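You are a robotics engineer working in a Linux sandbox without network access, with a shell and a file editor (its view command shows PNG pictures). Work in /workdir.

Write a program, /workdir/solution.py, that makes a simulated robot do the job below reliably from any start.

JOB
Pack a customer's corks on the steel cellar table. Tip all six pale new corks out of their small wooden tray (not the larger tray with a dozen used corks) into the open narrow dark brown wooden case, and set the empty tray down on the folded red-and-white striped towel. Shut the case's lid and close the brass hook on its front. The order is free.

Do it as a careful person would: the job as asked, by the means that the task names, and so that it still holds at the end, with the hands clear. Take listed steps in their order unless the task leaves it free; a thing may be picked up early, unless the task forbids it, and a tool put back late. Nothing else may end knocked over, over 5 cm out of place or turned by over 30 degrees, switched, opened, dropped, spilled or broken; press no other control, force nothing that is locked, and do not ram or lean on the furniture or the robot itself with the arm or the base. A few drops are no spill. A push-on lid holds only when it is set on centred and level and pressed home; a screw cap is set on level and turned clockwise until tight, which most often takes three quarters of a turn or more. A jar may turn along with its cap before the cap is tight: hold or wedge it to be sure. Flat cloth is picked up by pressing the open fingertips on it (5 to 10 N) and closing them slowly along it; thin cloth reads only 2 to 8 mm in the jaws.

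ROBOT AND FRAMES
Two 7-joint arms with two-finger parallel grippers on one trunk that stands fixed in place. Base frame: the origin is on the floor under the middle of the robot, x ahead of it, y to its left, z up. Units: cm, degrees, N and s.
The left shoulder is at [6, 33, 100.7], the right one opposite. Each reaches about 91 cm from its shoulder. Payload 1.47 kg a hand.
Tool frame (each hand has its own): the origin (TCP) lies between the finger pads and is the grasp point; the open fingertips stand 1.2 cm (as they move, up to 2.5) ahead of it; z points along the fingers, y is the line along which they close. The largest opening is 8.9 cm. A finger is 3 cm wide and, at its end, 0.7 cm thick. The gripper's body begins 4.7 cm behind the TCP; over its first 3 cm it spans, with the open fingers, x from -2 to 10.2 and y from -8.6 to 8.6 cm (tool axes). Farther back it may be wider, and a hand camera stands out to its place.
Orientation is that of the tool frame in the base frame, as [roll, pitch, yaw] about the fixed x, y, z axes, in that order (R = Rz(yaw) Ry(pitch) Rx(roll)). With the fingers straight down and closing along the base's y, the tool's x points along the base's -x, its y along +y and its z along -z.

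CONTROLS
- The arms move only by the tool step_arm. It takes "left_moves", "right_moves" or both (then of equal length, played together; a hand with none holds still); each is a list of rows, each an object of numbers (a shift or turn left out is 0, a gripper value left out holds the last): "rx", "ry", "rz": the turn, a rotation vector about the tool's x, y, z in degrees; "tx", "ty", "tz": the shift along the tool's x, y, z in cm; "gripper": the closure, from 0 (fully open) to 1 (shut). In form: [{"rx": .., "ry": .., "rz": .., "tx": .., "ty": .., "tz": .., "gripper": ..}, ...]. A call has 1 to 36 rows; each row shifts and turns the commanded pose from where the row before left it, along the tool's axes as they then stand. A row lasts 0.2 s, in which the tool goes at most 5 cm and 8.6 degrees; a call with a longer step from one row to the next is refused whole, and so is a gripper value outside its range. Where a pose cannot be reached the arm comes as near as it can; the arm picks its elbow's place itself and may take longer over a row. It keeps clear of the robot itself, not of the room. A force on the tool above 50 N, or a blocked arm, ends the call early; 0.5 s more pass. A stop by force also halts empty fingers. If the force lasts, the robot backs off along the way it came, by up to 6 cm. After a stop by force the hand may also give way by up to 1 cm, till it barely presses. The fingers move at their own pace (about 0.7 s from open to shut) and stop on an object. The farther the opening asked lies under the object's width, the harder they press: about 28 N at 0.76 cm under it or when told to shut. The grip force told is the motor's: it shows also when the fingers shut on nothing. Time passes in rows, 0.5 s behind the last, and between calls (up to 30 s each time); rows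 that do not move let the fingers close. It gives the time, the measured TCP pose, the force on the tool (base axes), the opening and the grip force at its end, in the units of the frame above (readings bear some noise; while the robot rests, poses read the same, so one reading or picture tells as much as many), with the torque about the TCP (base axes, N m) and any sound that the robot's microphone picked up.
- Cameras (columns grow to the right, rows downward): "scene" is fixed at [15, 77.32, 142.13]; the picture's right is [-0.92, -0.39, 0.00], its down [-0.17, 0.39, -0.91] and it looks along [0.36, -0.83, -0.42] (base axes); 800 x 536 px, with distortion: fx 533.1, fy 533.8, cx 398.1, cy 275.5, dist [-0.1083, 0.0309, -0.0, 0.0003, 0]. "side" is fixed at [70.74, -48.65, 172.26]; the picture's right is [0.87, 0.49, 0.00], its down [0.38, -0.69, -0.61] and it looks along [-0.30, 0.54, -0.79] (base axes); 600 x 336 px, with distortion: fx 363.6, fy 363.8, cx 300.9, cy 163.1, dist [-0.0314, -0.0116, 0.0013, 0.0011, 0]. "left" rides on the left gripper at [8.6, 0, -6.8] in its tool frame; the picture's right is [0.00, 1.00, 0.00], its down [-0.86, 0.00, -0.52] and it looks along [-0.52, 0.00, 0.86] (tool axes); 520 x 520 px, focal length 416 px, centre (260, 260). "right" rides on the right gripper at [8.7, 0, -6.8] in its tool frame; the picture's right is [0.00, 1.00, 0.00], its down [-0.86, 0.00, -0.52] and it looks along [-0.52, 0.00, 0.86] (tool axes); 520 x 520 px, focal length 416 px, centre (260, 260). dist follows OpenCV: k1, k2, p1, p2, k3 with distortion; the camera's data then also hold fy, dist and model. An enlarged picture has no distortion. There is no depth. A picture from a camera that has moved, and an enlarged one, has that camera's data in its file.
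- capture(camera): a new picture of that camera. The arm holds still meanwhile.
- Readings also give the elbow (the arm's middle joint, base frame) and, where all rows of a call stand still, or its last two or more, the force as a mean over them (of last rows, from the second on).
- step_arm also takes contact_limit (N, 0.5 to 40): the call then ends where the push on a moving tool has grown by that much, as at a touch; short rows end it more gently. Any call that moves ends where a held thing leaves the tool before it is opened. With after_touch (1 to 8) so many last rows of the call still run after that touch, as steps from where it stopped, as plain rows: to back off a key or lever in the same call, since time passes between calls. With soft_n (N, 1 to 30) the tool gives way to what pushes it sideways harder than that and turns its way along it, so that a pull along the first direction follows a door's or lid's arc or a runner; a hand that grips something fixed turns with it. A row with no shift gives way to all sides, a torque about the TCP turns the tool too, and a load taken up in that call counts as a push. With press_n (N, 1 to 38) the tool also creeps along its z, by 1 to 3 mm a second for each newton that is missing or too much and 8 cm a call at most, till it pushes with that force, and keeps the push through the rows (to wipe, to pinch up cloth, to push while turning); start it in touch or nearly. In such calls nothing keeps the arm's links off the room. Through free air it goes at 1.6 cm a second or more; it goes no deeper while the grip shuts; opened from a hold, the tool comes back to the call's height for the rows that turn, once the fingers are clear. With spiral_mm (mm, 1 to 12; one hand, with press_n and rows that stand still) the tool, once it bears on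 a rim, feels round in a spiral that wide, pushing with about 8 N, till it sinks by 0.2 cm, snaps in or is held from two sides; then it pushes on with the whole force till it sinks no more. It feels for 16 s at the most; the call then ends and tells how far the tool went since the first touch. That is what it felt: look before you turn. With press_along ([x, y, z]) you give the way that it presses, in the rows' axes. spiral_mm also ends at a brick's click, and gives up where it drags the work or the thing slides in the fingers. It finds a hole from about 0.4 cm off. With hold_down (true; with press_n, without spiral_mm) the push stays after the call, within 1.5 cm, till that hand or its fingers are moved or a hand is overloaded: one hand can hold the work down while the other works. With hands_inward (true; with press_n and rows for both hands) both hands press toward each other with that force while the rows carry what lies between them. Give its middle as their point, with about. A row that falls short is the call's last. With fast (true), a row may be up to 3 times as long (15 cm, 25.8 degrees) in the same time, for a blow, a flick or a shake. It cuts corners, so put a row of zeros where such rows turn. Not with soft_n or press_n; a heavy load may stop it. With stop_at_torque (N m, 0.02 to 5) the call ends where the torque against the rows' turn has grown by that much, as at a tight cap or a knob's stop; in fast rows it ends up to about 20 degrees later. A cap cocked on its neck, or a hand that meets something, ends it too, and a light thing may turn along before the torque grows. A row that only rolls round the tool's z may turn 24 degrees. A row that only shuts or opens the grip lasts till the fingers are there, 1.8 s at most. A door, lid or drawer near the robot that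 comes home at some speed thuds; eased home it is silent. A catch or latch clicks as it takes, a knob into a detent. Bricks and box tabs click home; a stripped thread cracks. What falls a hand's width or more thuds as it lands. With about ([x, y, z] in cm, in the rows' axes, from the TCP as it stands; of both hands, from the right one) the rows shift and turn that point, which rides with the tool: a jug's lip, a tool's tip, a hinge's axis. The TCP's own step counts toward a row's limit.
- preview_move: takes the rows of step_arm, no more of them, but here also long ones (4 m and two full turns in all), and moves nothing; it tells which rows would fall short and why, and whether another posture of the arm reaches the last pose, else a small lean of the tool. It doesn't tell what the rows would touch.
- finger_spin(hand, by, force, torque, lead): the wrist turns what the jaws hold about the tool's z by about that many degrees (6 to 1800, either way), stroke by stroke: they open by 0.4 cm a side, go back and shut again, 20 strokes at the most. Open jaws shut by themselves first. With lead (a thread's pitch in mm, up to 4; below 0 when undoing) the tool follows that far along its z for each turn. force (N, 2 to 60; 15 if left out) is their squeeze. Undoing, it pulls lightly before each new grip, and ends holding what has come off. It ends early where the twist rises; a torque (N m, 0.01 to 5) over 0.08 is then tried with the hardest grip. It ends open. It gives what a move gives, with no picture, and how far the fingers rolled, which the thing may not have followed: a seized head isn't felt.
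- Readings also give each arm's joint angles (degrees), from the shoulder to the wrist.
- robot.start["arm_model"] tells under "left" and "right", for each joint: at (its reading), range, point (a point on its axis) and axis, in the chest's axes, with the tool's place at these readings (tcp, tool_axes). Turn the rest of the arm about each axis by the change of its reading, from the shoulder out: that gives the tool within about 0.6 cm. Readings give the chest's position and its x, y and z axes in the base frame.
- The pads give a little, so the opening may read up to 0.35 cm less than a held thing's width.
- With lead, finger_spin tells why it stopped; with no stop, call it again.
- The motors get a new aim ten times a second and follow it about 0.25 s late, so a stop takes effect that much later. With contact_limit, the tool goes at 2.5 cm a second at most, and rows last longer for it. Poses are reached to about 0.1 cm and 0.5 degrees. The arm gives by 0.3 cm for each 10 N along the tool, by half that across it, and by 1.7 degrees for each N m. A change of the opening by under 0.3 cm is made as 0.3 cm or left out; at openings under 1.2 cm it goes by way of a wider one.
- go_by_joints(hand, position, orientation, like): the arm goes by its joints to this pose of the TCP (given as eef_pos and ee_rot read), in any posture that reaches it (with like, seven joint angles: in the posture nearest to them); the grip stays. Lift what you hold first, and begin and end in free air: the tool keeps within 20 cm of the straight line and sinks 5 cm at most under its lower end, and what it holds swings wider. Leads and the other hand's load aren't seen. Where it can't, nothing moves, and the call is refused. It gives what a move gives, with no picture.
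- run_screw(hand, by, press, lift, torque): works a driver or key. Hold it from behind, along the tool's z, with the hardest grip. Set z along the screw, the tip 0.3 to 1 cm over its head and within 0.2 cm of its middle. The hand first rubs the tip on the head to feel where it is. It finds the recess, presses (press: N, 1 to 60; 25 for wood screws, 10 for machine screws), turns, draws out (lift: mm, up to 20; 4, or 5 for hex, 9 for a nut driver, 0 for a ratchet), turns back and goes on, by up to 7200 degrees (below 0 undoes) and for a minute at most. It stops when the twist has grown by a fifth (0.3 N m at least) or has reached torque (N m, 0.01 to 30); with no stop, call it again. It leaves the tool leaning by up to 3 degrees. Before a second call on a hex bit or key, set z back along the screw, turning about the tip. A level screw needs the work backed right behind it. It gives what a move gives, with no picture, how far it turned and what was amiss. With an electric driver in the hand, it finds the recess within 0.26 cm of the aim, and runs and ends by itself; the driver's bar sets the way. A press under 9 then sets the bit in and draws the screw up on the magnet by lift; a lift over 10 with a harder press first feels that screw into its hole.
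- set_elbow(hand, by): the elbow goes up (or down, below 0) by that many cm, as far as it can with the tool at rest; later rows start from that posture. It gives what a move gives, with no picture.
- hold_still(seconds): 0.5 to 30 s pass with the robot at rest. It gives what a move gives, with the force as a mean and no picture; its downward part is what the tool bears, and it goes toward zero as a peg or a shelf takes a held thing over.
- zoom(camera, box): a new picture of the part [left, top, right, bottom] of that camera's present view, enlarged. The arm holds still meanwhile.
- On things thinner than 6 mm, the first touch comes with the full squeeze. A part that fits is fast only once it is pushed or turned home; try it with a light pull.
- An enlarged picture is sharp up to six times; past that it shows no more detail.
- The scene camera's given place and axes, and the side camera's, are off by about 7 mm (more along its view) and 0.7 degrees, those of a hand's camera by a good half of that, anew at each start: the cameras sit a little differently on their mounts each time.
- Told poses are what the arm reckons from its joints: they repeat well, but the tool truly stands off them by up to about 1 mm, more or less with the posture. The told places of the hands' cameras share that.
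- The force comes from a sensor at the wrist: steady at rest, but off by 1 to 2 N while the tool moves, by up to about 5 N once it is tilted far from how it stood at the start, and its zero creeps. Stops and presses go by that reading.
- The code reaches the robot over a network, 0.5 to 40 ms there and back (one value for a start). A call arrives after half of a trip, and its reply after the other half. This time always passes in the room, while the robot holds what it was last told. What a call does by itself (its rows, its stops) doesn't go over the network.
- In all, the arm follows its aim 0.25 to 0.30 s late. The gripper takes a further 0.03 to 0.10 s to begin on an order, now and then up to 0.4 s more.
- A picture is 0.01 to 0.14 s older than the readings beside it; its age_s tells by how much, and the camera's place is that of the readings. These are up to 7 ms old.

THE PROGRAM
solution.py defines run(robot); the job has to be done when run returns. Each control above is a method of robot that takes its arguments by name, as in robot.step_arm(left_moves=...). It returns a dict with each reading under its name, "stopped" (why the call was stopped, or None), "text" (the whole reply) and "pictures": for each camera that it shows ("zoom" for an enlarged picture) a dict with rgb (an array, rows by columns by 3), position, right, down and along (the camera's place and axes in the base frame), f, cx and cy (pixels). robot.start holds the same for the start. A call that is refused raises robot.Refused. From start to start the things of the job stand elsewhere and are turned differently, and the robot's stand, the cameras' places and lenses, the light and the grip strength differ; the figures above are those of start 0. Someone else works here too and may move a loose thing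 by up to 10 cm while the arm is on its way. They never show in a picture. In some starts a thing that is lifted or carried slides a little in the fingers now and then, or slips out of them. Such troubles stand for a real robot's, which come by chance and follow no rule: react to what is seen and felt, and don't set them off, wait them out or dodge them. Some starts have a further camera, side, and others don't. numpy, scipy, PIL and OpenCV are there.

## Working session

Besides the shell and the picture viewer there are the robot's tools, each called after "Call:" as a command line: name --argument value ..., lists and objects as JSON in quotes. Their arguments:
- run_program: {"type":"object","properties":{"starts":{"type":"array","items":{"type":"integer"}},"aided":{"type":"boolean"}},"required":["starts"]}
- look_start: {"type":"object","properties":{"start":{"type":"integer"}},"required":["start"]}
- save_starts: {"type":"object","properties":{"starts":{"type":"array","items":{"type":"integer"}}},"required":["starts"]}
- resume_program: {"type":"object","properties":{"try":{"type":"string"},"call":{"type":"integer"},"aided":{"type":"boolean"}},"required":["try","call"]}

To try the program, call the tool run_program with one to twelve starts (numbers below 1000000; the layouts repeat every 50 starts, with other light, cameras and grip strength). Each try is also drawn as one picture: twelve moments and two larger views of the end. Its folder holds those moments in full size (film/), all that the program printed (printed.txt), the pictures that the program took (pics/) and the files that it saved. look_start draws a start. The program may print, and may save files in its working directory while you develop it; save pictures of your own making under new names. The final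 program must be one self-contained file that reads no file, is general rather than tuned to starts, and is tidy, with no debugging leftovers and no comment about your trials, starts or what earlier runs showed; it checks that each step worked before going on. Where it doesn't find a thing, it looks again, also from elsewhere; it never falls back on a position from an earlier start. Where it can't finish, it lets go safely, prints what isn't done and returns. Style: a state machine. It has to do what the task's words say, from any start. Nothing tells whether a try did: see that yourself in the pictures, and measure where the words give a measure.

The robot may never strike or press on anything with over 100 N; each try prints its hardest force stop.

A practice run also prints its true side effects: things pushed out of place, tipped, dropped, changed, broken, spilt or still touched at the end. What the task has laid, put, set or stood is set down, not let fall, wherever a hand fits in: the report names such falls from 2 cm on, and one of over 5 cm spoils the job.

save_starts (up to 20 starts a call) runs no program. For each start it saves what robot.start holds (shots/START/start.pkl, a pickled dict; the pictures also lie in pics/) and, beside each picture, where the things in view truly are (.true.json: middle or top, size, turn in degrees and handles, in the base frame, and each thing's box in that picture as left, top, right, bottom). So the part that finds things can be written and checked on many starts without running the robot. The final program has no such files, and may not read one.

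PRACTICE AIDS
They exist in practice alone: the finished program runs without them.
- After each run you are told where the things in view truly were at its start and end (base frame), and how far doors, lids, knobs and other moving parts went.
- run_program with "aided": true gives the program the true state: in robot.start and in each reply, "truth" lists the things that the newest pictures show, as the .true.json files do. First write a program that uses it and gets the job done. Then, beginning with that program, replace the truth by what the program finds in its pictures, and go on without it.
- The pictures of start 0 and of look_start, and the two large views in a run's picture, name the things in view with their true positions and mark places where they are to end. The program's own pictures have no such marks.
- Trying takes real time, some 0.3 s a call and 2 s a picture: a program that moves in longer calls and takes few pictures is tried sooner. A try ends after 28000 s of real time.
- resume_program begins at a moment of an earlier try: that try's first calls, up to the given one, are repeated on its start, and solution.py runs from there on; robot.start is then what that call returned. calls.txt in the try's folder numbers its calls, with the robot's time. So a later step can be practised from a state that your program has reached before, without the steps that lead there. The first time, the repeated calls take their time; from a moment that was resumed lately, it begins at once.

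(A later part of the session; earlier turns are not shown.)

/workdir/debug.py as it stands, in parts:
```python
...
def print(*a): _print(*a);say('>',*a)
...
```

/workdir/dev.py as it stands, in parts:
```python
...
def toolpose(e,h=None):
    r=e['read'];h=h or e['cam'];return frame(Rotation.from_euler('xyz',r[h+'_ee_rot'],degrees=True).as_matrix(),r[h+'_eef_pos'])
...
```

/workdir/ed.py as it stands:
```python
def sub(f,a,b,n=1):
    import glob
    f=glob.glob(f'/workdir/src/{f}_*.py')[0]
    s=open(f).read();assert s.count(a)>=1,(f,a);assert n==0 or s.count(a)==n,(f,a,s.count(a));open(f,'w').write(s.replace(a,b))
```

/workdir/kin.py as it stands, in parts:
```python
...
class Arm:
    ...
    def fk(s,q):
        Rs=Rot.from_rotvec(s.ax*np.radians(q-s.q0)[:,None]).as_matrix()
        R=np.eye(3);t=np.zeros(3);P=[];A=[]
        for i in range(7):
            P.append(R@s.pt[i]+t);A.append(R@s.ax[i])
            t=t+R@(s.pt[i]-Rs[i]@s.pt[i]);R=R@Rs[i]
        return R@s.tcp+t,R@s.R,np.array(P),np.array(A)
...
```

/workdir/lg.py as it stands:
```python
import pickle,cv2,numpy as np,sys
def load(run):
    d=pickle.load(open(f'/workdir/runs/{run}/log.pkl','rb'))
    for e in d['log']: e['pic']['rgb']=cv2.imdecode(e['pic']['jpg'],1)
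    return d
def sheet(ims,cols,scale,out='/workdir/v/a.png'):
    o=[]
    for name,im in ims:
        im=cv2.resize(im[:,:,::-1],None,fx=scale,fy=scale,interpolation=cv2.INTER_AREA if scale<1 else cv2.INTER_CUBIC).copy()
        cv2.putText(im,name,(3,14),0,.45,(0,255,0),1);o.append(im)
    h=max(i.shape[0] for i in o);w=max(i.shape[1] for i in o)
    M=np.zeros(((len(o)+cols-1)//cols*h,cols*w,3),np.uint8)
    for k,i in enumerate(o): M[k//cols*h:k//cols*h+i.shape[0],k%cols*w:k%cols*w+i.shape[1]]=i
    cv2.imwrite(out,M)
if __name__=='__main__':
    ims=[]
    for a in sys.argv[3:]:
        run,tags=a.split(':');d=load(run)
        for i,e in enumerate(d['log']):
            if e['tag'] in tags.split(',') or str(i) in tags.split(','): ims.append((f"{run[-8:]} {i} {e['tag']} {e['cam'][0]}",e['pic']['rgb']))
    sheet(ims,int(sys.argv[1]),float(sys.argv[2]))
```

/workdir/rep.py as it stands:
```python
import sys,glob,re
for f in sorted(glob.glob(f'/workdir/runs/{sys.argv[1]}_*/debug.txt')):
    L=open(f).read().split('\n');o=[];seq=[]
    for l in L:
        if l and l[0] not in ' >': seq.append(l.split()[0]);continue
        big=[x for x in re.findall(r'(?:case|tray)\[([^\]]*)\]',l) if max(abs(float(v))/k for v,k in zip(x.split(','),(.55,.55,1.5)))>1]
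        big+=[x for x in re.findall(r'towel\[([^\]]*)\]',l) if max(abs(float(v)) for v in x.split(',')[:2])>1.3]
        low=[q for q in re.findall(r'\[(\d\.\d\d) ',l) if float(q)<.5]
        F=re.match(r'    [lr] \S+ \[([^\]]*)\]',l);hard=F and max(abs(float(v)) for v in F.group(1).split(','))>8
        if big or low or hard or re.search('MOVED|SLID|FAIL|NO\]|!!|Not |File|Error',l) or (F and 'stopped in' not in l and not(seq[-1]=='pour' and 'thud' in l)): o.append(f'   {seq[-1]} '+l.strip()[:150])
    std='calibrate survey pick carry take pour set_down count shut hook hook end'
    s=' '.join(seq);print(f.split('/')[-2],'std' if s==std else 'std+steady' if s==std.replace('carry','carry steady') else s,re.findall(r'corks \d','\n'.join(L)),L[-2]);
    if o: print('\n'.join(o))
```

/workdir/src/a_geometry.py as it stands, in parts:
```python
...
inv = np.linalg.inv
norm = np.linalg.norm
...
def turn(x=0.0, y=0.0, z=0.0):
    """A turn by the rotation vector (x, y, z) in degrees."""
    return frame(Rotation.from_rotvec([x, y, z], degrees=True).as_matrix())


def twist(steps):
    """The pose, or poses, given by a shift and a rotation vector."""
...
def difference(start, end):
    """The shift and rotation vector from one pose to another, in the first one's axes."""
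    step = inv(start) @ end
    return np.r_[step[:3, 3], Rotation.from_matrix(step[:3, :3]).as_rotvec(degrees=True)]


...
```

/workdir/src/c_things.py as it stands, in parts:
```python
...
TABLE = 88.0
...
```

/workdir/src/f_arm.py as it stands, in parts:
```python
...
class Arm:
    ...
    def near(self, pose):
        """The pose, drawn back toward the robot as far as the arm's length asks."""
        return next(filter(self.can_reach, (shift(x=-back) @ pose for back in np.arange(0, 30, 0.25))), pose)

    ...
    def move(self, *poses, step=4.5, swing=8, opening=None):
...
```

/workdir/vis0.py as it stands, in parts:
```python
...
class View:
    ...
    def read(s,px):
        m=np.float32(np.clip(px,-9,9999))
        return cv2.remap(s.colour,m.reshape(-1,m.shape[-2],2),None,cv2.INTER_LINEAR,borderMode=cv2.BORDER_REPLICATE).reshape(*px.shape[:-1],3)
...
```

Call:
run_program --starts '[7,13,26,29,16,18,21,23,24,28,3,6]' --aided true

```text
start 7: the program ran to its end; ended at 105 s after 59 calls; force stops 0; side effects: none; picture: runs/015_start7/film.png
truly, at the start (base frame, cm): cork tray middle [63.6, -19.8, 89.1], turned 174.0 degrees; presentation case middle [71.3, 3.0, 91.7], turned -90.0 degrees; new cork middle [68.4, -17.5, 90.8], turned 124.0 degrees; new cork middle [63.9, -17.0, 90.8], turned 176.0 degrees; new cork middle [59.4, -16.5, 90.8], turned -131.0 degrees; new cork middle [67.8, -23.1, 90.8], turned 159.0 degrees; new cork middle [63.3, -22.6, 90.8], turned -105.0 degrees; new cork middle [58.8, -22.1, 90.8], turned 28.0 degrees; folded tea towel middle [71.3, 25.0, 88.8], turned 90.0 degrees; sommelier case lid middle [79.3, 3.0, 100.9], turned to 105.0 degrees (shut 0.0, open 105.0); sommelier case hook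 middle [64.8, 4.7, 92.6], turned to 70.0 degrees (shut 0.0, open 70.0)
truly, at the end (base frame, cm): cork tray middle [68.5, -3.7, 96.6], turned -90.0 degrees; presentation case middle [71.3, 3.0, 91.7], turned -90.0 degrees; new cork middle [65.7, 0.9, 98.3], turned -140.0 degrees; new cork middle [65.7, -3.6, 98.3], turned -88.0 degrees; new cork middle [65.6, -8.1, 98.3], turned -35.0 degrees; new cork middle [71.3, 0.8, 98.3], turned -106.0 degrees; new cork middle [71.3, -3.7, 98.3], turned -9.0 degrees; new cork middle [71.2, -8.2, 98.3], turned 124.0 degrees; folded tea towel middle [71.3, 25.0, 88.8], turned 90.0 degrees; sommelier case lid middle [79.3, 3.0, 100.9], turned to 105.0 degrees (shut 0.0, open 105.0); sommelier case hook middle [64.8, 4.7, 92.6], turned to 70.0 degrees (shut 0.0, open 70.0); measuring jug middle [67.8, -37.9, 95.2], turned -90.0 degrees
truly, parts that move: sommelier case lid turns from 0 (shut) to 105 (open) degrees: 105 at the start, 105 to 105 on the way, 105 at the end; sommelier case hook turns from 0 (shut) to 70 (open) degrees: 70 at the start, 70 to 70 on the way, 70 at the end; cork mill drawer slides from 0 (shut) to 120 (open) mm: 0 at the start, 0 to 0 on the way, 0 at the end; cork mill front roller turns from 0 (shut) to 360 (open) degrees: 0 at the start, 0 to 0 on the way, 0 at the end; cork mill rear roller turns from 0 (shut) to 360 (open) degrees: 0 at the start, 0 to 0 on the way, 0 at the end
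take: the left arm fell short of its aim
pick: there is no room for the hand at the tray
pick: there is no room for the hand at the tray
pick: there is no room for the hand at the tray
pick: there is no room for the hand at the tray
pick: there is no room for the hand at the tray
pick: there is no room for the hand at the tray
Not done: tip the corks into the case
Not done: set the tray down on the towel
Not done: shut the lid
Not done: close the hook

start 13: the program ran to its end; ended at 343 s after 194 calls; force stops 0; side effects: none; picture: runs/015_start13/film.png
truly, at the start (base frame, cm): cork tray middle [61.4, -23.1, 89.1], turned -4.0 degrees; presentation case middle [70.3, -2.0, 91.7], turned -90.0 degrees; new cork middle [56.7, -25.6, 90.8], turned -54.0 degrees; new cork middle [61.2, -25.9, 90.8], turned -1.0 degrees; new cork middle [65.7, -26.2, 90.8], turned 52.0 degrees; new cork middle [57.1, -20.0, 90.8], turned -19.0 degrees; new cork middle [61.6, -20.3, 90.8], turned 78.0 degrees; new cork middle [66.1, -20.6, 90.8], turned -149.0 degrees; folded tea towel middle [70.3, 20.0, 88.8], turned 90.0 degrees; sommelier case lid middle [78.3, -2.1, 100.9], turned to 105.0 degrees (shut 0.0, open 105.0); sommelier case hook middle [63.8, -0.4, 92.6], turned to 70.0 degrees (shut 0.0, open 70.0)
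truly, at the end (base frame, cm): cork tray middle [70.1, 19.6, 90.8], turned 90.0 degrees; presentation case middle [70.5, -2.2, 91.7], turned -89.0 degrees; new cork middle [72.3, -9.8, 89.8], turned -116.0 degrees; new cork middle [72.9, -1.1, 89.8], turned 96.0 degrees; new cork middle [71.2, 3.0, 89.8], turned 95.0 degrees; new cork middle [72.5, -5.5, 89.8], turned 84.0 degrees; new cork middle [71.7, 5.5, 89.9], turned 92.0 degrees; new cork middle [71.4, 8.4, 89.8], turned -89.0 degrees; folded tea towel middle [70.3, 20.0, 88.8], turned 90.0 degrees; sommelier case lid middle [70.4, -2.3, 96.3], turned to -0.0 degrees (shut 0.0, open 105.0); sommelier case hook middle [63.9, -1.9, 94.1], turned to 0.0 degrees (shut 0.0, open 70.0); used cork middle [96.8, 16.0, 90.8], turned -22.0 degrees
truly, parts that move: sommelier case lid turns from 0 (shut) to 105 (open) degrees: 105 at the start, -0 to 105 on the way, -0 at the end; sommelier case hook turns from 0 (shut) to 70 (open) degrees: 70 at the start, -0 to 70 on the way, 0 at the end; cork mill drawer slides from 0 (shut) to 120 (open) mm: 0 at the start, 0 to 0 on the way, 0 at the end; cork mill crank turns from 0 (shut) to 360 (open) degrees: 0 at the start, 0 to 0 on the way, 0 at the end
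take: the left arm fell short of its aim
pour: the right arm fell short of its aim
pour: the right arm fell short of its aim
pour: the right arm fell short of its aim
pour: the right arm fell short of its aim
corks 6
Done: tip the corks into the case
Done: set the tray down on the towel
Done: shut the lid
Done: close the hook

start 26: the program ran to its end; ended at 128 s after 70 calls; force stops 0; side effects: none; picture: runs/015_start26/film.png
truly, at the start (base frame, cm): cork tray middle [57.8, -23.5, 89.1], turned 0.0 degrees; presentation case middle [66.6, -2.0, 91.7], turned -90.0 degrees; new cork middle [53.3, -26.3, 90.8], turned -50.0 degrees; new cork middle [57.8, -26.3, 90.8], turned 3.0 degrees; new cork middle [62.3, -26.3, 90.8], turned 56.0 degrees; new cork middle [53.3, -20.7, 90.8], turned -15.0 degrees; new cork middle [57.8, -20.7, 90.8], turned 81.0 degrees; new cork middle [62.3, -20.7, 90.8], turned -145.0 degrees; folded tea towel middle [66.6, 20.0, 88.8], turned 90.0 degrees; sommelier case lid middle [74.6, -2.1, 100.9], turned to 105.0 degrees (shut 0.0, open 105.0); sommelier case hook middle [60.1, -0.4, 92.6], turned to 70.0 degrees (shut 0.0, open 70.0)
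truly, at the end (base frame, cm): cork tray middle [66.1, 19.4, 90.8], turned 90.0 degrees; presentation case middle [66.6, -2.0, 91.7], turned -90.0 degrees; new cork middle [68.4, -7.7, 89.8], turned 173.0 degrees; new cork middle [68.9, -2.1, 89.8], turned -88.0 degrees; new cork middle [64.0, 5.6, 90.9], turned 47.0 degrees; new cork middle [68.2, 7.6, 89.8], turned 179.0 degrees; new cork middle [68.8, 3.7, 89.8], turned 115.0 degrees; new cork middle [68.9, 8.4, 92.1], turned -72.0 degrees; folded tea towel middle [66.6, 20.0, 88.8], turned 90.0 degrees; sommelier case lid middle [66.5, -2.1, 96.3], turned to -0.0 degrees (shut 0.0, open 105.0); sommelier case hook middle [60.1, -1.5, 94.1], turned to 0.0 degrees (shut 0.0, open 70.0); used cork middle [93.1, 16.0, 90.8], turned -22.0 degrees
truly, parts that move: sommelier case lid turns from 0 (shut) to 105 (open) degrees: 105 at the start, -0 to 105 on the way, -0 at the end; sommelier case hook turns from 0 (shut) to 70 (open) degrees: 70 at the start, -0 to 70 on the way, 0 at the end; cork mill drawer slides from 0 (shut) to 120 (open) mm: 0 at the start, 0 to 0 on the way, 0 at the end; cork mill front roller turns from 0 (shut) to 360 (open) degrees: 0 at the start, 0 to 0 on the way, 0 at the end; cork mill rear roller turns from 0 (shut) to 360 (open) degrees: 0 at the start, 0 to 0 on the way, 0 at the end; cork mill crank turns from 0 (shut) to 360 (open) degrees: 0 at the start, 0 to 0 on the way, 0 at the end
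corks 6
Done: tip the corks into the case
Done: set the tray down on the towel
Done: shut the lid
Done: close the hook

start 29: the program ran to its end; ended at 133 s after 70 calls; force stops 0; side effects: none; picture: runs/015_start29/film.png
truly, at the start (base frame, cm): cork tray middle [64.7, -20.4, 89.1], turned -170.0 degrees; presentation case middle [65.8, 3.0, 91.7], turned -90.0 degrees; new cork middle [68.6, -16.8, 90.8], turned 140.0 degrees; new cork middle [64.2, -17.6, 90.8], turned -167.0 degrees; new cork middle [59.8, -18.4, 90.8], turned -114.0 degrees; new cork middle [69.6, -22.4, 90.8], turned 175.0 degrees; new cork middle [65.2, -23.2, 90.8], turned -88.0 degrees; new cork middle [60.8, -24.0, 90.8], turned 45.0 degrees; folded tea towel middle [61.5, 27.3, 88.8], turned 107.0 degrees; sommelier case lid middle [73.8, 2.9, 100.9], turned to 105.0 degrees (shut 0.0, open 105.0); sommelier case hook middle [59.3, 4.6, 92.6], turned to 70.0 degrees (shut 0.0, open 70.0)
truly, at the end (base frame, cm): cork tray middle [61.7, 26.9, 90.8], turned -90.0 degrees; presentation case middle [65.9, 3.0, 91.7], turned -90.0 degrees; new cork middle [69.4, 10.7, 90.9], turned -108.0 degrees; new cork middle [66.0, 4.8, 89.8], turned 96.0 degrees; new cork middle [67.5, 9.3, 89.8], turned -154.0 degrees; new cork middle [67.3, 12.9, 89.8], turned -71.0 degrees; new cork middle [65.2, 8.4, 89.8], turned -154.0 degrees; new cork middle [67.9, 1.0, 89.8], turned -84.0 degrees; folded tea towel middle [61.5, 27.3, 88.8], turned 107.0 degrees; sommelier case lid middle [65.8, 2.9, 96.3], turned to -0.0 degrees (shut 0.0, open 105.0); sommelier case hook middle [59.3, 3.4, 94.0], turned to 0.6 degrees (shut 0.0, open 70.0)
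truly, parts that move: sommelier case lid turns from 0 (shut) to 105 (open) degrees: 105 at the start, -0 to 105 on the way, -0 at the end; sommelier case hook turns from 0 (shut) to 70 (open) degrees: 70 at the start, 0.6 to 70 on the way, 0.6 at the end; cork mill front roller turns from 0 (shut) to 360 (open) degrees: 0 at the start, 0 to 0 on the way, 0 at the end; cork mill drawer slides from 0 (shut) to 120 (open) mm: 0 at the start, 0 to 0 on the way, 0 at the end; cork mill rear roller turns from 0 (shut) to 360 (open) degrees: 0 at the start, 0 to 0 on the way, 0 at the end; cork mill crank turns from 0 (shut) to 360 (open) degrees: 0 at the start, 0 to 0 on the way, 0 at the end
corks 5
Done: tip the corks into the case
Done: set the tray down on the towel
Done: shut the lid
Done: close the hook

start 16: the program ran to its end; ended at 139 s after 79 calls; force stops 0; side effects: none; picture: runs/015_start16/film.png
truly, at the start (base frame, cm): cork tray middle [57.7, -23.5, 89.1], turned -89.0 degrees; presentation case middle [64.0, -0.2, 91.7], turned -90.0 degrees; new cork middle [54.8, -19.0, 90.8], turned -139.0 degrees; new cork middle [54.9, -23.5, 90.8], turned -86.0 degrees; new cork middle [55.0, -28.0, 90.8], turned -33.0 degrees; new cork middle [60.4, -18.9, 90.8], turned -104.0 degrees; new cork middle [60.5, -23.4, 90.8], turned -7.0 degrees; new cork middle [60.6, -27.9, 90.8], turned 126.0 degrees; folded tea towel middle [57.3, 25.9, 88.8], turned 134.0 degrees; sommelier case lid middle [72.0, -0.2, 100.9], turned to 105.0 degrees (shut 0.0, open 105.0); sommelier case hook middle [57.5, 1.4, 92.6], turned to 70.0 degrees (shut 0.0, open 70.0); measuring jug middle [60.5, -41.1, 95.2], turned -90.0 degrees
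truly, at the end (base frame, cm): cork tray middle [56.3, 25.6, 90.8], turned -90.0 degrees; presentation case middle [64.1, -0.2, 91.7], turned -90.0 degrees; new cork middle [66.5, 0.1, 89.8], turned 96.0 degrees; new cork middle [63.6, 6.7, 89.8], turned -135.0 degrees; new cork middle [67.1, 2.5, 91.0], turned -167.0 degrees; new cork middle [66.1, 9.2, 89.8], turned 84.0 degrees; new cork middle [61.6, 5.3, 89.8], turned -136.0 degrees; new cork middle [65.2, -2.6, 89.8], turned 86.0 degrees; folded tea towel middle [57.3, 25.9, 88.8], turned 134.0 degrees; sommelier case lid middle [64.0, -0.3, 96.3], turned to -0.0 degrees (shut 0.0, open 105.0); sommelier case hook middle [57.5, 0.2, 94.1], turned to 0.0 degrees (shut 0.0, open 70.0)
truly, parts that move: sommelier case lid turns from 0 (shut) to 105 (open) degrees: 105 at the start, -0 to 105 on the way, -0 at the end; sommelier case hook turns from 0 (shut) to 70 (open) degrees: 70 at the start, -0 to 70 on the way, 0 at the end; cork mill drawer slides from 0 (shut) to 120 (open) mm: 0 at the start, 0 to 0 on the way, 0 at the end; cork mill front roller turns from 0 (shut) to 360 (open) degrees: 0 at the start, 0 to 0 on the way, 0 at the end; cork mill crank turns from 0 (shut) to 360 (open) degrees: 0 at the start, 0 to 0 on the way, 0 at the end; cork mill rear roller turns from 0 (shut) to 360 (open) degrees: 0 at the start, 0 to 0 on the way, 0 at the end
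corks 6
Done: tip the corks into the case
Done: set the tray down on the towel
Done: shut the lid
Done: close the hook

start 18: the program ran to its end; ended at 135 s after 70 calls; force stops 0; side effects: none; picture: runs/015_start18/film.png
truly, at the start (base frame, cm): cork tray middle [46.5, -24.0, 89.1], turned -180.0 degrees; presentation case middle [46.5, -2.0, 91.7], turned -90.0 degrees; new cork middle [51.0, -21.2, 90.8], turned 130.0 degrees; new cork middle [46.5, -21.2, 90.8], turned -177.0 degrees; new cork middle [42.0, -21.2, 90.8], turned -124.0 degrees; new cork middle [51.0, -26.8, 90.8], turned 165.0 degrees; new cork middle [46.5, -26.8, 90.8], turned -99.0 degrees; new cork middle [42.0, -26.8, 90.8], turned 35.0 degrees; folded tea towel middle [48.1, 22.3, 88.8], turned -3.0 degrees; sommelier case lid middle [54.5, -2.0, 100.9], turned to 105.0 degrees (shut 0.0, open 105.0); sommelier case hook middle [40.0, -0.4, 92.6], turned to 70.0 degrees (shut 0.0, open 70.0)
truly, at the end (base frame, cm): cork tray middle [47.2, 22.3, 90.8], turned -90.0 degrees; presentation case middle [46.5, -2.4, 91.7], turned -89.0 degrees; new cork middle [46.0, 7.8, 89.8], turned 93.0 degrees; new cork middle [44.0, 3.4, 89.8], turned 144.0 degrees; new cork middle [48.1, -4.2, 89.8], turned -45.0 degrees; new cork middle [50.1, 2.6, 90.9], turned -90.0 degrees; new cork middle [47.8, -2.0, 91.3], turned -109.0 degrees; new cork middle [48.0, -0.1, 89.8], turned 93.0 degrees; folded tea towel middle [48.1, 22.3, 88.8], turned -3.0 degrees; sommelier case lid middle [46.4, -2.5, 96.3], turned to -0.0 degrees (shut 0.0, open 105.0); sommelier case hook middle [40.0, -2.1, 94.1], turned to 0.0 degrees (shut 0.0, open 70.0); used cork middle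 [73.0, 16.0, 90.8], turned -22.0 degrees
truly, parts that move: sommelier case lid turns from 0 (shut) to 105 (open) degrees: 105 at the start, -0 to 105 on the way, -0 at the end; sommelier case hook turns from 0 (shut) to 70 (open) degrees: 70 at the start, -0 to 70 on the way, 0 at the end; cork mill front roller turns from 0 (shut) to 360 (open) degrees: 0 at the start, 0 to 0 on the way, 0 at the end; cork mill drawer slides from 0 (shut) to 120 (open) mm: 0 at the start, 0 to 0 on the way, 0 at the end
corks 5
Done: tip the corks into the case
Done: set the tray down on the towel
Done: shut the lid
Done: close the hook

start 21: the program ran to its end; ended at 130 s after 70 calls; force stops 0; side effects: none; picture: runs/015_start21/film.png
truly, at the start (base frame, cm): cork tray middle [55.2, -29.8, 89.1], turned 11.0 degrees; presentation case middle [57.9, -7.0, 91.7], turned -90.0 degrees; new cork middle [51.3, -33.4, 90.8], turned -39.0 degrees; new cork middle [55.7, -32.6, 90.8], turned 13.0 degrees; new cork middle [60.1, -31.7, 90.8], turned 66.0 degrees; new cork middle [50.3, -27.9, 90.8], turned -4.0 degrees; new cork middle [54.7, -27.0, 90.8], turned 92.0 degrees; new cork middle [59.1, -26.2, 90.8], turned -135.0 degrees; folded tea towel middle [57.9, 15.0, 88.8], turned 90.0 degrees; sommelier case lid middle [65.9, -7.1, 100.9], turned to 105.0 degrees (shut 0.0, open 105.0); sommelier case hook middle [51.4, -5.4, 92.6], turned to 70.0 degrees (shut 0.0, open 70.0)
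truly, at the end (base frame, cm): cork tray middle [57.5, 14.6, 90.8], turned 90.0 degrees; presentation case middle [58.0, -7.4, 91.7], turned -89.0 degrees; new cork middle [60.0, -18.0, 89.8], turned -89.0 degrees; new cork middle [60.4, -6.4, 89.8], turned 88.0 degrees; new cork middle [57.5, 2.5, 89.9], turned 112.0 degrees; new cork middle [60.5, -11.0, 89.8], turned -82.0 degrees; new cork middle [58.8, -0.7, 89.8], turned 91.0 degrees; new cork middle [61.4, 1.6, 90.9], turned -38.0 degrees; folded tea towel middle [57.9, 15.0, 88.8], turned 90.0 degrees; sommelier case lid middle [57.9, -7.5, 96.3], turned to -0.0 degrees (shut 0.0, open 105.0); sommelier case hook middle [51.4, -7.1, 94.1], turned to 0.0 degrees (shut 0.0, open 70.0); used cork middle [84.4, 11.0, 90.8], turned -22.0 degrees
truly, parts that move: sommelier case lid turns from 0 (shut) to 105 (open) degrees: 105 at the start, -0 to 105 on the way, -0 at the end; sommelier case hook turns from 0 (shut) to 70 (open) degrees: 70 at the start, -0 to 70 on the way, 0 at the end; cork mill drawer slides from 0 (shut) to 120 (open) mm: 0 at the start, 0 to 0 on the way, 0 at the end; cork mill front roller turns from 0 (shut) to 360 (open) degrees: 0 at the start, 0 to 0 on the way, 0 at the end; cork mill crank turns from 0 (shut) to 360 (open) degrees: 0 at the start, 0 to 0 on the way, 0 at the end
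corks 6
Done: tip the corks into the case
Done: set the tray down on the towel
Done: shut the lid
Done: close the hook

start 23: the program ran to its end; ended at 136 s after 70 calls; force stops 0; side effects: none; picture: runs/015_start23/film.png
truly, at the start (base frame, cm): cork tray middle [55.5, -19.0, 89.1], turned -9.0 degrees; presentation case middle [49.8, 3.0, 91.7], turned -90.0 degrees; new cork middle [50.6, -21.1, 90.8], turned -59.0 degrees; new cork middle [55.1, -21.7, 90.8], turned -6.0 degrees; new cork middle [59.5, -22.4, 90.8], turned 47.0 degrees; new cork middle [51.5, -15.5, 90.8], turned -24.0 degrees; new cork middle [55.9, -16.2, 90.8], turned 73.0 degrees; new cork middle [60.4, -16.9, 90.8], turned -154.0 degrees; folded tea towel middle [56.8, 27.2, 88.8], turned 63.0 degrees; sommelier case lid middle [57.8, 3.0, 100.9], turned to 105.0 degrees (shut 0.0, open 105.0); sommelier case hook middle [43.3, 4.6, 92.6], turned to 70.0 degrees (shut 0.0, open 70.0); measuring jug middle [46.3, -37.9, 95.2], turned -90.0 degrees
truly, at the end (base frame, cm): cork tray middle [56.5, 27.1, 90.8], turned 90.0 degrees; presentation case middle [49.9, 2.7, 91.7], turned -89.0 degrees; new cork middle [52.2, -1.4, 89.8], turned 86.0 degrees; new cork middle [51.0, 11.9, 89.8], turned 80.0 degrees; new cork middle [50.8, 6.0, 89.8], turned -86.0 degrees; new cork middle [52.4, 1.1, 89.8], turned 89.0 degrees; new cork middle [52.3, 3.6, 89.8], turned -88.0 degrees; new cork middle [51.7, 9.4, 89.8], turned -100.0 degrees; folded tea towel middle [56.8, 27.2, 88.8], turned 63.0 degrees; sommelier case lid middle [49.9, 2.7, 96.3], turned to -0.0 degrees (shut 0.0, open 105.0); sommelier case hook middle [43.4, 3.1, 94.1], turned to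 0.0 degrees (shut 0.0, open 70.0); used cork middle [76.3, 21.0, 90.8], turned -22.0 degrees; used cork middle [76.3, 15.0, 90.8], turned -171.0 degrees; used cork middle [82.3, 21.0, 90.8], turned -12.0 degrees
truly, parts that move: sommelier case lid turns from 0 (shut) to 105 (open) degrees: 105 at the start, -0 to 105 on the way, -0 at the end; sommelier case hook turns from 0 (shut) to 70 (open) degrees: 70 at the start, -0 to 70 on the way, 0 at the end; cork mill front roller turns from 0 (shut) to 360 (open) degrees: 0 at the start, 0 to 0 on the way, 0 at the end; cork mill drawer slides from 0 (shut) to 120 (open) mm: 0 at the start, 0 to 0 on the way, 0 at the end; cork mill rear roller turns from 0 (shut) to 360 (open) degrees: 0 at the start, 0 to 0 on the way, 0 at the end
corks 6
Done: tip the corks into the case
Done: set the tray down on the towel
Done: shut the lid
Done: close the hook

start 24: the program ran to its end; ended at 141 s after 79 calls; force stops 0; side effects: none; picture: runs/015_start24/film.png
truly, at the start (base frame, cm): cork tray middle [42.8, -28.7, 89.1], turned 91.0 degrees; presentation case middle [51.1, -7.0, 91.7], turned -90.0 degrees; new cork middle [45.6, -33.2, 90.8], turned 41.0 degrees; new cork middle [45.6, -28.7, 90.8], turned 93.0 degrees; new cork middle [45.6, -24.2, 90.8], turned 146.0 degrees; new cork middle [40.0, -33.2, 90.8], turned 76.0 degrees; new cork middle [40.0, -28.7, 90.8], turned 172.0 degrees; new cork middle [40.0, -24.2, 90.8], turned -55.0 degrees; folded tea towel middle [51.1, 15.0, 88.8], turned 90.0 degrees; sommelier case lid middle [59.1, -7.1, 100.9], turned to 105.0 degrees (shut 0.0, open 105.0); sommelier case hook middle [44.6, -5.4, 92.6], turned to 70.0 degrees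 (shut 0.0, open 70.0)
truly, at the end (base frame, cm): cork tray middle [50.8, 14.5, 90.7], turned 89.0 degrees; presentation case middle [51.1, -7.1, 91.7], turned -90.0 degrees; new cork middle [52.1, -7.1, 89.8], turned -81.0 degrees; new cork middle [53.2, -3.8, 89.8], turned -119.0 degrees; new cork middle [48.7, 0.5, 90.9], turned 48.0 degrees; new cork middle [54.7, -1.6, 90.9], turned 127.0 degrees; new cork middle [53.1, 0.6, 89.9], turned -74.0 degrees; new cork middle [53.6, 3.5, 89.8], turned 91.0 degrees; folded tea towel middle [51.1, 15.0, 88.8], turned 90.0 degrees; sommelier case lid middle [51.0, -7.1, 96.3], turned to -0.0 degrees (shut 0.0, open 105.0); sommelier case hook middle [44.6, -6.6, 94.1], turned to 0.0 degrees (shut 0.0, open 70.0); used cork middle [77.6, 11.0, 90.8], turned -22.0 degrees
truly, parts that move: sommelier case lid turns from 0 (shut) to 105 (open) degrees: 105 at the start, -0 to 105 on the way, -0 at the end; sommelier case hook turns from 0 (shut) to 70 (open) degrees: 70 at the start, -0 to 70 on the way, 0 at the end; cork mill drawer slides from 0 (shut) to 120 (open) mm: 0 at the start, 0 to 0 on the way, 0 at the end; cork mill front roller turns from 0 (shut) to 360 (open) degrees: 0 at the start, 0 to 0 on the way, 0 at the end
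corks 5
Done: tip the corks into the case
Done: set the tray down on the towel
Done: shut the lid
Done: close the hook

start 28: the program ran to its end; ended at 144 s after 79 calls; force stops 0; side effects: none; picture: runs/015_start28/film.png
truly, at the start (base frame, cm): cork tray middle [59.0, -33.8, 89.1], turned -180.0 degrees; presentation case middle [50.8, -12.2, 91.7], turned -80.0 degrees; new cork middle [63.5, -31.0, 90.8], turned 130.0 degrees; new cork middle [59.0, -31.0, 90.8], turned -177.0 degrees; new cork middle [54.5, -31.0, 90.8], turned -124.0 degrees; new cork middle [63.5, -36.6, 90.8], turned 165.0 degrees; new cork middle [59.0, -36.6, 90.8], turned -99.0 degrees; new cork middle [54.5, -36.6, 90.8], turned 35.0 degrees; folded tea towel middle [63.0, 14.3, 88.8], turned 94.0 degrees; sommelier case lid middle [58.7, -10.9, 100.9], turned to 105.0 degrees (shut 0.0, open 105.0); sommelier case hook middle [44.1, -11.7, 92.6], turned to 70.0 degrees (shut 0.0, open 70.0)
truly, at the end (base frame, cm): cork tray middle [62.3, 14.4, 90.8], turned -80.0 degrees; presentation case middle [51.0, -12.4, 91.7], turned -79.0 degrees; new cork middle [47.3, -5.5, 89.8], turned -1.0 degrees; new cork middle [51.2, -5.7, 90.9], turned 82.0 degrees; new cork middle [53.6, -7.1, 89.8], turned -170.0 degrees; new cork middle [51.0, -3.5, 89.8], turned 106.0 degrees; new cork middle [49.7, -10.5, 90.9], turned 164.0 degrees; new cork middle [54.2, -14.9, 89.8], turned 41.0 degrees; folded tea towel middle [63.0, 14.3, 88.8], turned 94.0 degrees; sommelier case lid middle [50.9, -12.4, 96.3], turned to -0.0 degrees (shut 0.0, open 105.0); sommelier case hook middle [44.5, -13.1, 94.1], turned to 0.0 degrees (shut 0.0, open 70.0); used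 cork middle [85.5, 6.2, 90.8], turned -22.0 degrees
truly, parts that move: sommelier case lid turns from 0 (shut) to 105 (open) degrees: 105 at the start, -0 to 105 on the way, -0 at the end; sommelier case hook turns from 0 (shut) to 70 (open) degrees: 70 at the start, -0 to 70 on the way, 0 at the end; cork mill drawer slides from 0 (shut) to 120 (open) mm: 0 at the start, 0 to 0 on the way, 0 at the end; cork mill front roller turns from 0 (shut) to 360 (open) degrees: 0 at the start, 0 to 0 on the way, 0 at the end; cork mill crank turns from 0 (shut) to 360 (open) degrees: 0 at the start, 0 to 0 on the way, 0 at the end; cork mill rear roller turns from 0 (shut) to 360 (open) degrees: 0 at the start, 0 to 0 on the way, 0 at the end
corks 5
Done: tip the corks into the case
Done: set the tray down on the towel
Done: shut the lid
Done: close the hook

start 3: the program ran to its end; ended at 142 s after 79 calls; force stops 0; side effects: none; picture: runs/015_start3/film.png
truly, at the start (base frame, cm): cork tray middle [64.8, -32.0, 89.1], turned 7.0 degrees; presentation case middle [59.0, -8.5, 91.7], turned -90.0 degrees; new cork middle [60.7, -35.4, 90.8], turned -42.0 degrees; new cork middle [65.2, -34.8, 90.8], turned 10.0 degrees; new cork middle [69.6, -34.2, 90.8], turned 63.0 degrees; new cork middle [60.0, -29.8, 90.8], turned -7.0 degrees; new cork middle [64.4, -29.2, 90.8], turned 89.0 degrees; new cork middle [68.9, -28.6, 90.8], turned -138.0 degrees; folded tea towel middle [55.2, 16.5, 88.8], turned -108.0 degrees; sommelier case lid middle [67.0, -8.6, 100.9], turned to 105.0 degrees (shut 0.0, open 105.0); sommelier case hook middle [52.5, -6.9, 92.6], turned to 70.0 degrees (shut 0.0, open 70.0)
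truly, at the end (base frame, cm): cork tray middle [54.8, 15.8, 90.8], turned 90.0 degrees; presentation case middle [59.0, -8.8, 91.7], turned -89.0 degrees; new cork middle [59.3, -14.3, 89.8], turned -131.0 degrees; new cork middle [61.0, -3.4, 89.8], turned 101.0 degrees; new cork middle [60.1, 0.8, 89.8], turned 0.0 degrees; new cork middle [59.7, -7.9, 89.8], turned 35.0 degrees; new cork middle [55.3, -1.4, 89.9], turned 1.0 degrees; new cork middle [62.5, 0.4, 89.9], turned -180.0 degrees; folded tea towel middle [55.2, 16.5, 88.8], turned -108.0 degrees; sommelier case lid middle [59.0, -8.9, 96.3], turned to -0.0 degrees (shut 0.0, open 105.0); sommelier case hook middle [52.5, -8.4, 94.1], turned to 0.0 degrees (shut 0.0, open 70.0)
truly, parts that move: sommelier case lid turns from 0 (shut) to 105 (open) degrees: 105 at the start, -0 to 105 on the way, -0 at the end; sommelier case hook turns from 0 (shut) to 70 (open) degrees: 70 at the start, -0 to 70 on the way, 0 at the end; cork mill drawer slides from 0 (shut) to 120 (open) mm: 0 at the start, 0 to 0 on the way, 0 at the end; cork mill crank turns from 0 (shut) to 360 (open) degrees: 0 at the start, 0 to 0 on the way, 0 at the end; cork mill rear roller turns from 0 (shut) to 360 (open) degrees: 0 at the start, 0 to 0 on the way, 0 at the end
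corks 5
Done: tip the corks into the case
Done: set the tray down on the towel
Done: shut the lid
Done: close the hook

start 6: the program ran to its end; ended at 140 s after 79 calls; force stops 0; side effects: none; picture: runs/015_start6/film.png
truly, at the start (base frame, cm): cork tray middle [51.4, -25.0, 89.1], turned 86.0 degrees; presentation case middle [52.1, -2.0, 91.7], turned -90.0 degrees; new cork middle [53.9, -29.7, 90.8], turned 36.0 degrees; new cork middle [54.2, -25.2, 90.8], turned 89.0 degrees; new cork middle [54.5, -20.7, 90.8], turned 142.0 degrees; new cork middle [48.3, -29.3, 90.8], turned 71.0 degrees; new cork middle [48.6, -24.8, 90.8], turned 168.0 degrees; new cork middle [48.9, -20.3, 90.8], turned -59.0 degrees; folded tea towel middle [61.1, 22.2, 88.8], turned -79.0 degrees; sommelier case lid middle [60.1, -2.1, 100.9], turned to 105.0 degrees (shut 0.0, open 105.0); sommelier case hook middle [45.6, -0.4, 92.6], turned to 70.0 degrees (shut 0.0, open 70.0); measuring jug middle [48.6, -43.0, 95.2], turned -90.0 degrees
truly, at the end (base frame, cm): cork tray middle [60.5, 22.1, 90.8], turned 90.0 degrees; presentation case middle [52.2, -2.1, 91.7], turned -89.0 degrees; new cork middle [54.6, -4.9, 89.8], turned 91.0 degrees; new cork middle [54.8, -0.9, 89.8], turned 91.0 degrees; new cork middle [48.5, 8.4, 90.9], turned -20.0 degrees; new cork middle [54.6, 3.7, 91.1], turned -179.0 degrees; new cork middle [53.2, 5.3, 89.8], turned -68.0 degrees; new cork middle [54.7, 8.4, 89.8], turned -90.0 degrees; folded tea towel middle [61.1, 22.2, 88.8], turned -79.0 degrees; sommelier case lid middle [52.2, -2.2, 96.3], turned to -0.0 degrees (shut 0.0, open 105.0); sommelier case hook middle [45.7, -1.7, 94.1], turned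 to 0.0 degrees (shut 0.0, open 70.0); used cork middle [78.6, 16.0, 90.8], turned -22.0 degrees; used cork middle [78.6, 10.0, 90.8], turned -171.0 degrees; used cork middle [84.6, 16.0, 90.8], turned -12.0 degrees
truly, parts that move: sommelier case lid turns from 0 (shut) to 105 (open) degrees: 105 at the start, -0 to 105 on the way, -0 at the end; sommelier case hook turns from 0 (shut) to 70 (open) degrees: 70 at the start, -0 to 70 on the way, 0 at the end; cork mill drawer slides from 0 (shut) to 120 (open) mm: 0 at the start, 0 to 0 on the way, 0 at the end; cork mill front roller turns from 0 (shut) to 360 (open) degrees: 0 at the start, 0 to 0 on the way, 0 at the end
corks 6
Done: tip the corks into the case
Done: set the tray down on the towel
Done: shut the lid
Done: close the hook
```

```bash
cd /workdir; python3 rep.py 015 2>/dev/null | cut -c1-200| grep -v "^   pick !!" | head -70; python3 - <<'P'
import lg,numpy as np
for run,idx in (('015_start7',range(8,15)),('015_start13',range(8,26))):
  d=lg.load(run)
  for i in idx:
    e=d['log'][i];r=e['read'];print(i,e['tag'],e['cam'][0],r['t'],*[(r[h+'_eef_pos'],np.round(r[h+'_joint angles']).astype(int).tolist()) for h in('left','right')])
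P
```

```text
015_start13 calibrate survey pick carry steady take recover survey steady take pour recover survey steady take pour recover survey steady take pour recover survey steady take pour recover survey stead
   carry #9 l SLID [-0.2, 0.1, -0.5] tilt 1 vs 0 [0.70 0.55] case[0.2, -0.1, -0.1]
   take !! Setback('the left arm fell short of its aim')
   pour !! Setback('the right arm fell short of its aim')
   pour !! Setback('the right arm fell short of its aim')
   pour !! Setback('the right arm fell short of its aim')
   pour !! Setback('the right arm fell short of its aim')
   steady #38 r [0.54 0.64] tray[-1.1, -1.0, -0.1]
   set_down #46 l SLID [-0.1, -0.0, -0.4] tilt 6 vs 0 [0.89 0.35] [0.62 0.49] towel[-0.3, -0.0, 0.0]
015_start16 std+steady ['corks 6'] end 139.0 cpu 20
   shut r 117.8 [0.6, 0.5, -0.2] 3.16 thud
015_start18 std ['corks 5'] end 135.2 cpu 20
   hook #20 r  case MOVED [0.0, -0.4, 0.0] yaw 1 tilt 0 [0.84 0.99]
015_start21 std ['corks 6'] end 130.2 cpu 18
   hook #20 r  case MOVED [0.0, -0.4, 0.0] yaw 1 tilt 0 [0.86 1.00]
015_start23 std ['corks 6'] end 135.6 cpu 22
   survey #4 r [0.70 1.00] tray[-0.3, 0.1, 0.2] [0.00 0.00 NO] case FAIL
   shut r 114.0 [-0.5, 0.6, -0.3] 3.28 thud
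015_start24 std+steady ['corks 5'] end 140.9 cpu 22
   shut r 120.0 [0.1, 0.1, -0.2] 3.19 thud
015_start26 std ['corks 6'] end 128.1 cpu 17
   shut r 106.8 [0.2, 0.2, 0.1] 3.16 thud
015_start28 std+steady ['corks 5'] end 143.9 cpu 22
   carry #9 l SLID [-0.1, 0.2, -0.8] tilt 2 vs 0 [0.79 0.55] case[0.0, -0.0, -0.4]
015_start29 std ['corks 5'] end 133.2 cpu 19
   set_down #14 l SLID [-0.0, -0.5, 0.3] tilt 4 vs 0 [0.90 0.34] [0.57 0.41] towel[0.1, -0.1, -17.0]
015_start3 std+steady ['corks 5'] end 142.2 cpu 20
   pour #14 r [0.48 0.34] case[-0.1, -0.1, -0.8]
   shut r 120.0 [-0.1, -0.2, 0.3] 3.16 thud
   hook #20 r [0.49 1.00]
   hook #22 r [0.48 1.00]
015_start6 std+steady ['corks 6'] end 140.2 cpu 19
015_start7 calibrate survey pick carry take recover survey pick recover survey pick recover survey pick recover survey pick recover survey pick recover survey pick recover end [] end 104.6 cpu 37
   survey #4 r [0.70 1.00] tray[-0.2, 0.1, -0.5] [0.00 0.00 NO] case FAIL
   take !! Setback('the left arm fell short of its aim')
   survey #10 r [0.71 0.58] tray[6.3, 0.8, -0.3] [0.59 0.30] case[-0.2, 0.1, 0.2]
   survey #12 r [0.70 0.59] tray[6.3, 0.8, -0.3] [0.61 0.31] case[-0.1, 0.1, 0.1]
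   survey #14 r [0.68 0.59] tray[6.4, 0.8, -0.4] [0.59 0.31] case[-0.1, 0.1, 0.1]
   survey #16 r [0.68 0.59] tray[6.4, 0.9, -0.3] [0.58 0.30] case[-0.0, 0.2, -0.0]
   survey #18 r [0.69 0.58] tray[6.4, 0.8, -0.3] [0.59 0.30] case[-0.1, 0.1, 0.2]
   survey #20 r [0.69 0.59] tray[6.4, 0.9, -0.3] [0.60 0.30] case[-0.1, 0.2, 0.2]
   recover > Not done: tip the corks into the case
   recover > Not done: set the tray down on the towel
   recover > Not done: shut the lid
   recover > Not done: close the hook
8 pick l 28.7 ([57.1, 16.04, 120.01], [26, 26, -14, 43, 6, 112, -164]) ([56.34, -18.93, 91.15], [40, 14, -26, 110, 8, 57, -74])
9 carry l 37.7 ([57.11, 16.03, 120.01], [26, 26, -14, 43, 6, 112, -164]) ([68.45, -10.79, 101.67], [23, 46, -8, 43, 5, 92, -162])
10 survey r 49.6 ([57.68, 15.44, 119.47], [18, 41, -11, 18, 14, 124, -156]) ([42.05, -19.99, 120.0], [29, -13, -7, 92, -2, 101, -158])
11 survey l 55.3 ([42.01, 16.02, 120.03], [39, -10, -11, 89, -2, 101, -153]) ([42.05, -19.95, 120.04], [29, -13, -7, 91, -2, 101, -158])
12 survey r 58.8 ([57.07, 16.02, 119.93], [27, 25, -16, 44, 8, 111, -165]) ([42.05, -19.95, 120.04], [29, -13, -7, 91, -2, 101, -159])
13 survey l 64.3 ([41.95, 15.91, 120.01], [38, -10, -10, 88, -2, 102, -153]) ([42.0, -19.96, 120.01], [29, -13, -7, 92, -2, 101, -159])
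14 survey r 67.7 ([57.21, 16.17, 120.05], [26, 26, -15, 43, 7, 112, -164]) ([42.01, -19.98, 120.01], [29, -13, -7, 92, -2, 101, -159])
8 pick l 27.7 ([55.37, 11.14, 119.99], [34, 26, -19, 42, 9, 112, -160]) ([54.28, -22.43, 91.11], [30, 8, -18, 117, 3, 55, -77])
9 carry l 36.7 ([55.38, 11.14, 119.99], [34, 26, -19, 42, 9, 112, -160]) ([68.73, -15.74, 101.57], [18, 40, -4, 52, 3, 88, -166])
10 steady r 44.0 ([55.37, 11.16, 120.01], [34, 26, -19, 43, 9, 112, -160]) ([63.0, -12.72, 111.63], [22, 34, -5, 44, 3, 101, -161])
11 steady r 46.8 ([55.36, 11.15, 120.0], [34, 26, -19, 42, 9, 112, -160]) ([69.02, -15.61, 103.77], [17, 44, -4, 41, 3, 94, -166])
12 survey r 59.2 ([56.11, 10.56, 119.54], [26, 37, -16, 24, 17, 121, -152]) ([42.01, -19.94, 119.96], [24, -13, -3, 92, -1, 101, -159])
13 survey l 65.1 ([41.97, 15.96, 119.96], [46, -10, -17, 89, -3, 101, -152]) ([42.01, -19.95, 119.96], [24, -13, -3, 92, -1, 101, -159])
14 steady r 68.3 ([42.02, 16.0, 119.98], [46, -10, -17, 89, -3, 101, -152]) ([62.98, -12.65, 111.53], [21, 35, -3, 44, 2, 102, -161])
15 steady r 71.5 ([42.02, 15.97, 119.98], [46, -10, -17, 89, -3, 101, -152]) ([67.38, -15.64, 103.89], [23, 23, -8, 78, 0, 67, -164])
16 take l 80.5 ([65.32, 3.57, 109.01], [27, 28, -25, 81, 75, 82, -104]) ([68.41, -15.76, 99.32], [22, 26, -7, 82, 0, 61, -164])
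17 take l 82.5 ([63.02, -0.49, 100.53], [30, 29, -21, 91, 78, 73, -113]) ([68.43, -15.75, 99.32], [22, 26, -7, 82, 0, 61, -164])
18 survey r 97.6 ([62.99, 0.29, 114.02], [29, 23, -22, 80, 72, 79, -97]) ([41.92, -20.0, 119.96], [26, -13, -5, 92, -1, 101, -159])
19 survey l 107.0 ([41.98, 15.95, 120.0], [45, -10, -16, 89, -3, 101, -152]) ([42.03, -20.0, 119.97], [26, -13, -5, 92, -1, 101, -159])
20 steady r 110.2 ([42.04, 15.97, 119.99], [45, -10, -16, 89, -3, 101, -152]) ([63.13, -12.58, 111.69], [22, 35, -5, 42, 3, 102, -161])
21 steady r 113.2 ([42.04, 15.95, 119.98], [45, -10, -16, 89, -3, 101, -152]) ([67.33, -15.63, 103.8], [21, 23, -6, 78, -1, 67, -163])
22 take l 122.0 ([65.3, 3.67, 109.0], [26, 28, -24, 81, 75, 82, -104]) ([68.32, -15.71, 99.35], [23, 26, -8, 82, 0, 61, -164])
23 take l 123.9 ([63.05, -0.62, 100.55], [30, 28, -20, 92, 78, 71, -112]) ([68.33, -15.7, 99.35], [23, 26, -8, 82, 0, 61, -164])
24 survey r 138.7 ([62.88, 0.26, 113.92], [29, 22, -21, 81, 72, 78, -98]) ([41.9, -19.97, 120.01], [27, -13, -6, 92, -2, 101, -159])
25 survey l 147.1 ([41.99, 15.98, 119.97], [46, -11, -17, 89, -3, 101, -151]) ([41.97, -19.98, 119.99], [27, -13, -6, 92, -2, 102, -159])
```

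```bash
cd /workdir && python3 - <<'P'
from ed import sub
sub('a','''def place(pose, points):''','''def subdivided(poses, step, swing):
    """The way along some poses, without the first, in steps of at most so many cm and degrees."""
    way = []
    for start, end in zip(poses, poses[1:]):
        whole = difference(start, end)
        count = int(np.ceil(max(norm(whole[:3]) / step, norm(whole[3:]) / swing, 1)))
        way.extend(start @ twist(np.outer(np.arange(1, count + 1) / count, whole)))
    return way


def place(pose, points):''')
sub('f','''        rows, pose = [], self.pose
        for target in poses:
            whole = difference(pose, target)
            count = int(np.ceil(max(norm(whole[:3]) / step, norm(whole[3:]) / swing, 1)))
            for index in range(count):
                part = np.r_[whole[:3] @ turn(*whole[3:] * index / count)[:3, :3], whole[3:]] / count
                rows.append(dict(zip(("tx", "ty", "tz", "rx", "ry", "rz"), part.tolist())))
            pose = target
        return rows
''','''        way = [self.pose, *subdivided([self.pose, *poses], step, swing)]
        return [dict(zip(ROW, difference(start, end).tolist())) for start, end in zip(way, way[1:])]
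''')
sub('f','''SAFE_HEIGHT = TABLE + 26
''','''ROW = "tx", "ty", "tz", "rx", "ry", "rz"
SAFE_HEIGHT = TABLE + 26
''')
sub('f','''        self.move(*way, self.near(pose), opening=opening)
''','''        self.move(*map(self.near, subdivided([self.pose, *way, self.near(pose)], 4, 7.5)), opening=opening)
''')
P
cat > t17.py <<'P'
from dev import *
import kin
exec(open('src/f_arm.py').read())
# check the reach model against the joint readings of all logs
rows=[]
for r in sorted(glob.glob('runs/01[45]_*')):
    d=pickle.load(open(r+'/log.pkl','rb'))
    for e in d['log']:
        for h,K in (('left',kin.L),('right',kin.Rr)):
            q=np.array(e['read'][h+'_joint angles']);P=toolpose(e,h);a=Arm(None,{},h)
            x,y,z=place(inv(P),a.shoulder);s=np.hypot(np.hypot(x,y)-7.6,z+24.7)
            p=K.fk(q)[2];rows.append((s,norm(p[5]-p[1]),q[3],q[5]))
rows=np.unique(np.round(rows,1),axis=0);print(rows[-25:])
P
python3 t17.py
```

```text
[[ 64.   64.2  39.6 109. ]
 [ 64.   64.2  39.9  96.7]
 [ 64.1  64.   41.5 102.6]
 [ 64.1  64.1  41.1  94.5]
 [ 64.8  64.8  17.5 124.5]
 [ 64.8  64.8  27.9 100. ]
 [ 64.8  64.8  28.7 100.7]
 [ 64.8  64.8  29.1 100.7]
 [ 64.8  64.8  29.9  97.3]
 [ 64.9  64.8  18.7 102.9]
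 [ 64.9  64.8  26.6 101. ]
 [ 64.9  64.8  27.9 100. ]
 [ 64.9  64.8  28.  101.1]
 [ 64.9  64.9  22.  101.9]
 [ 64.9  64.9  22.4 101.8]
 [ 64.9  64.9  22.6 101.9]
 [ 64.9  64.9  24.2 101.6]
 [ 64.9  64.9  24.2 102.9]
 [ 64.9  64.9  24.2 121.1]
 [ 64.9  64.9  24.5 121.3]
 [ 64.9  64.9  25.  101.8]
 [ 64.9  64.9  25.  102.4]
 [ 64.9  64.9  25.1 102. ]
 [ 64.9  64.9  25.7 101.2]
 [ 64.9  64.9  26.1 101.9]]
```

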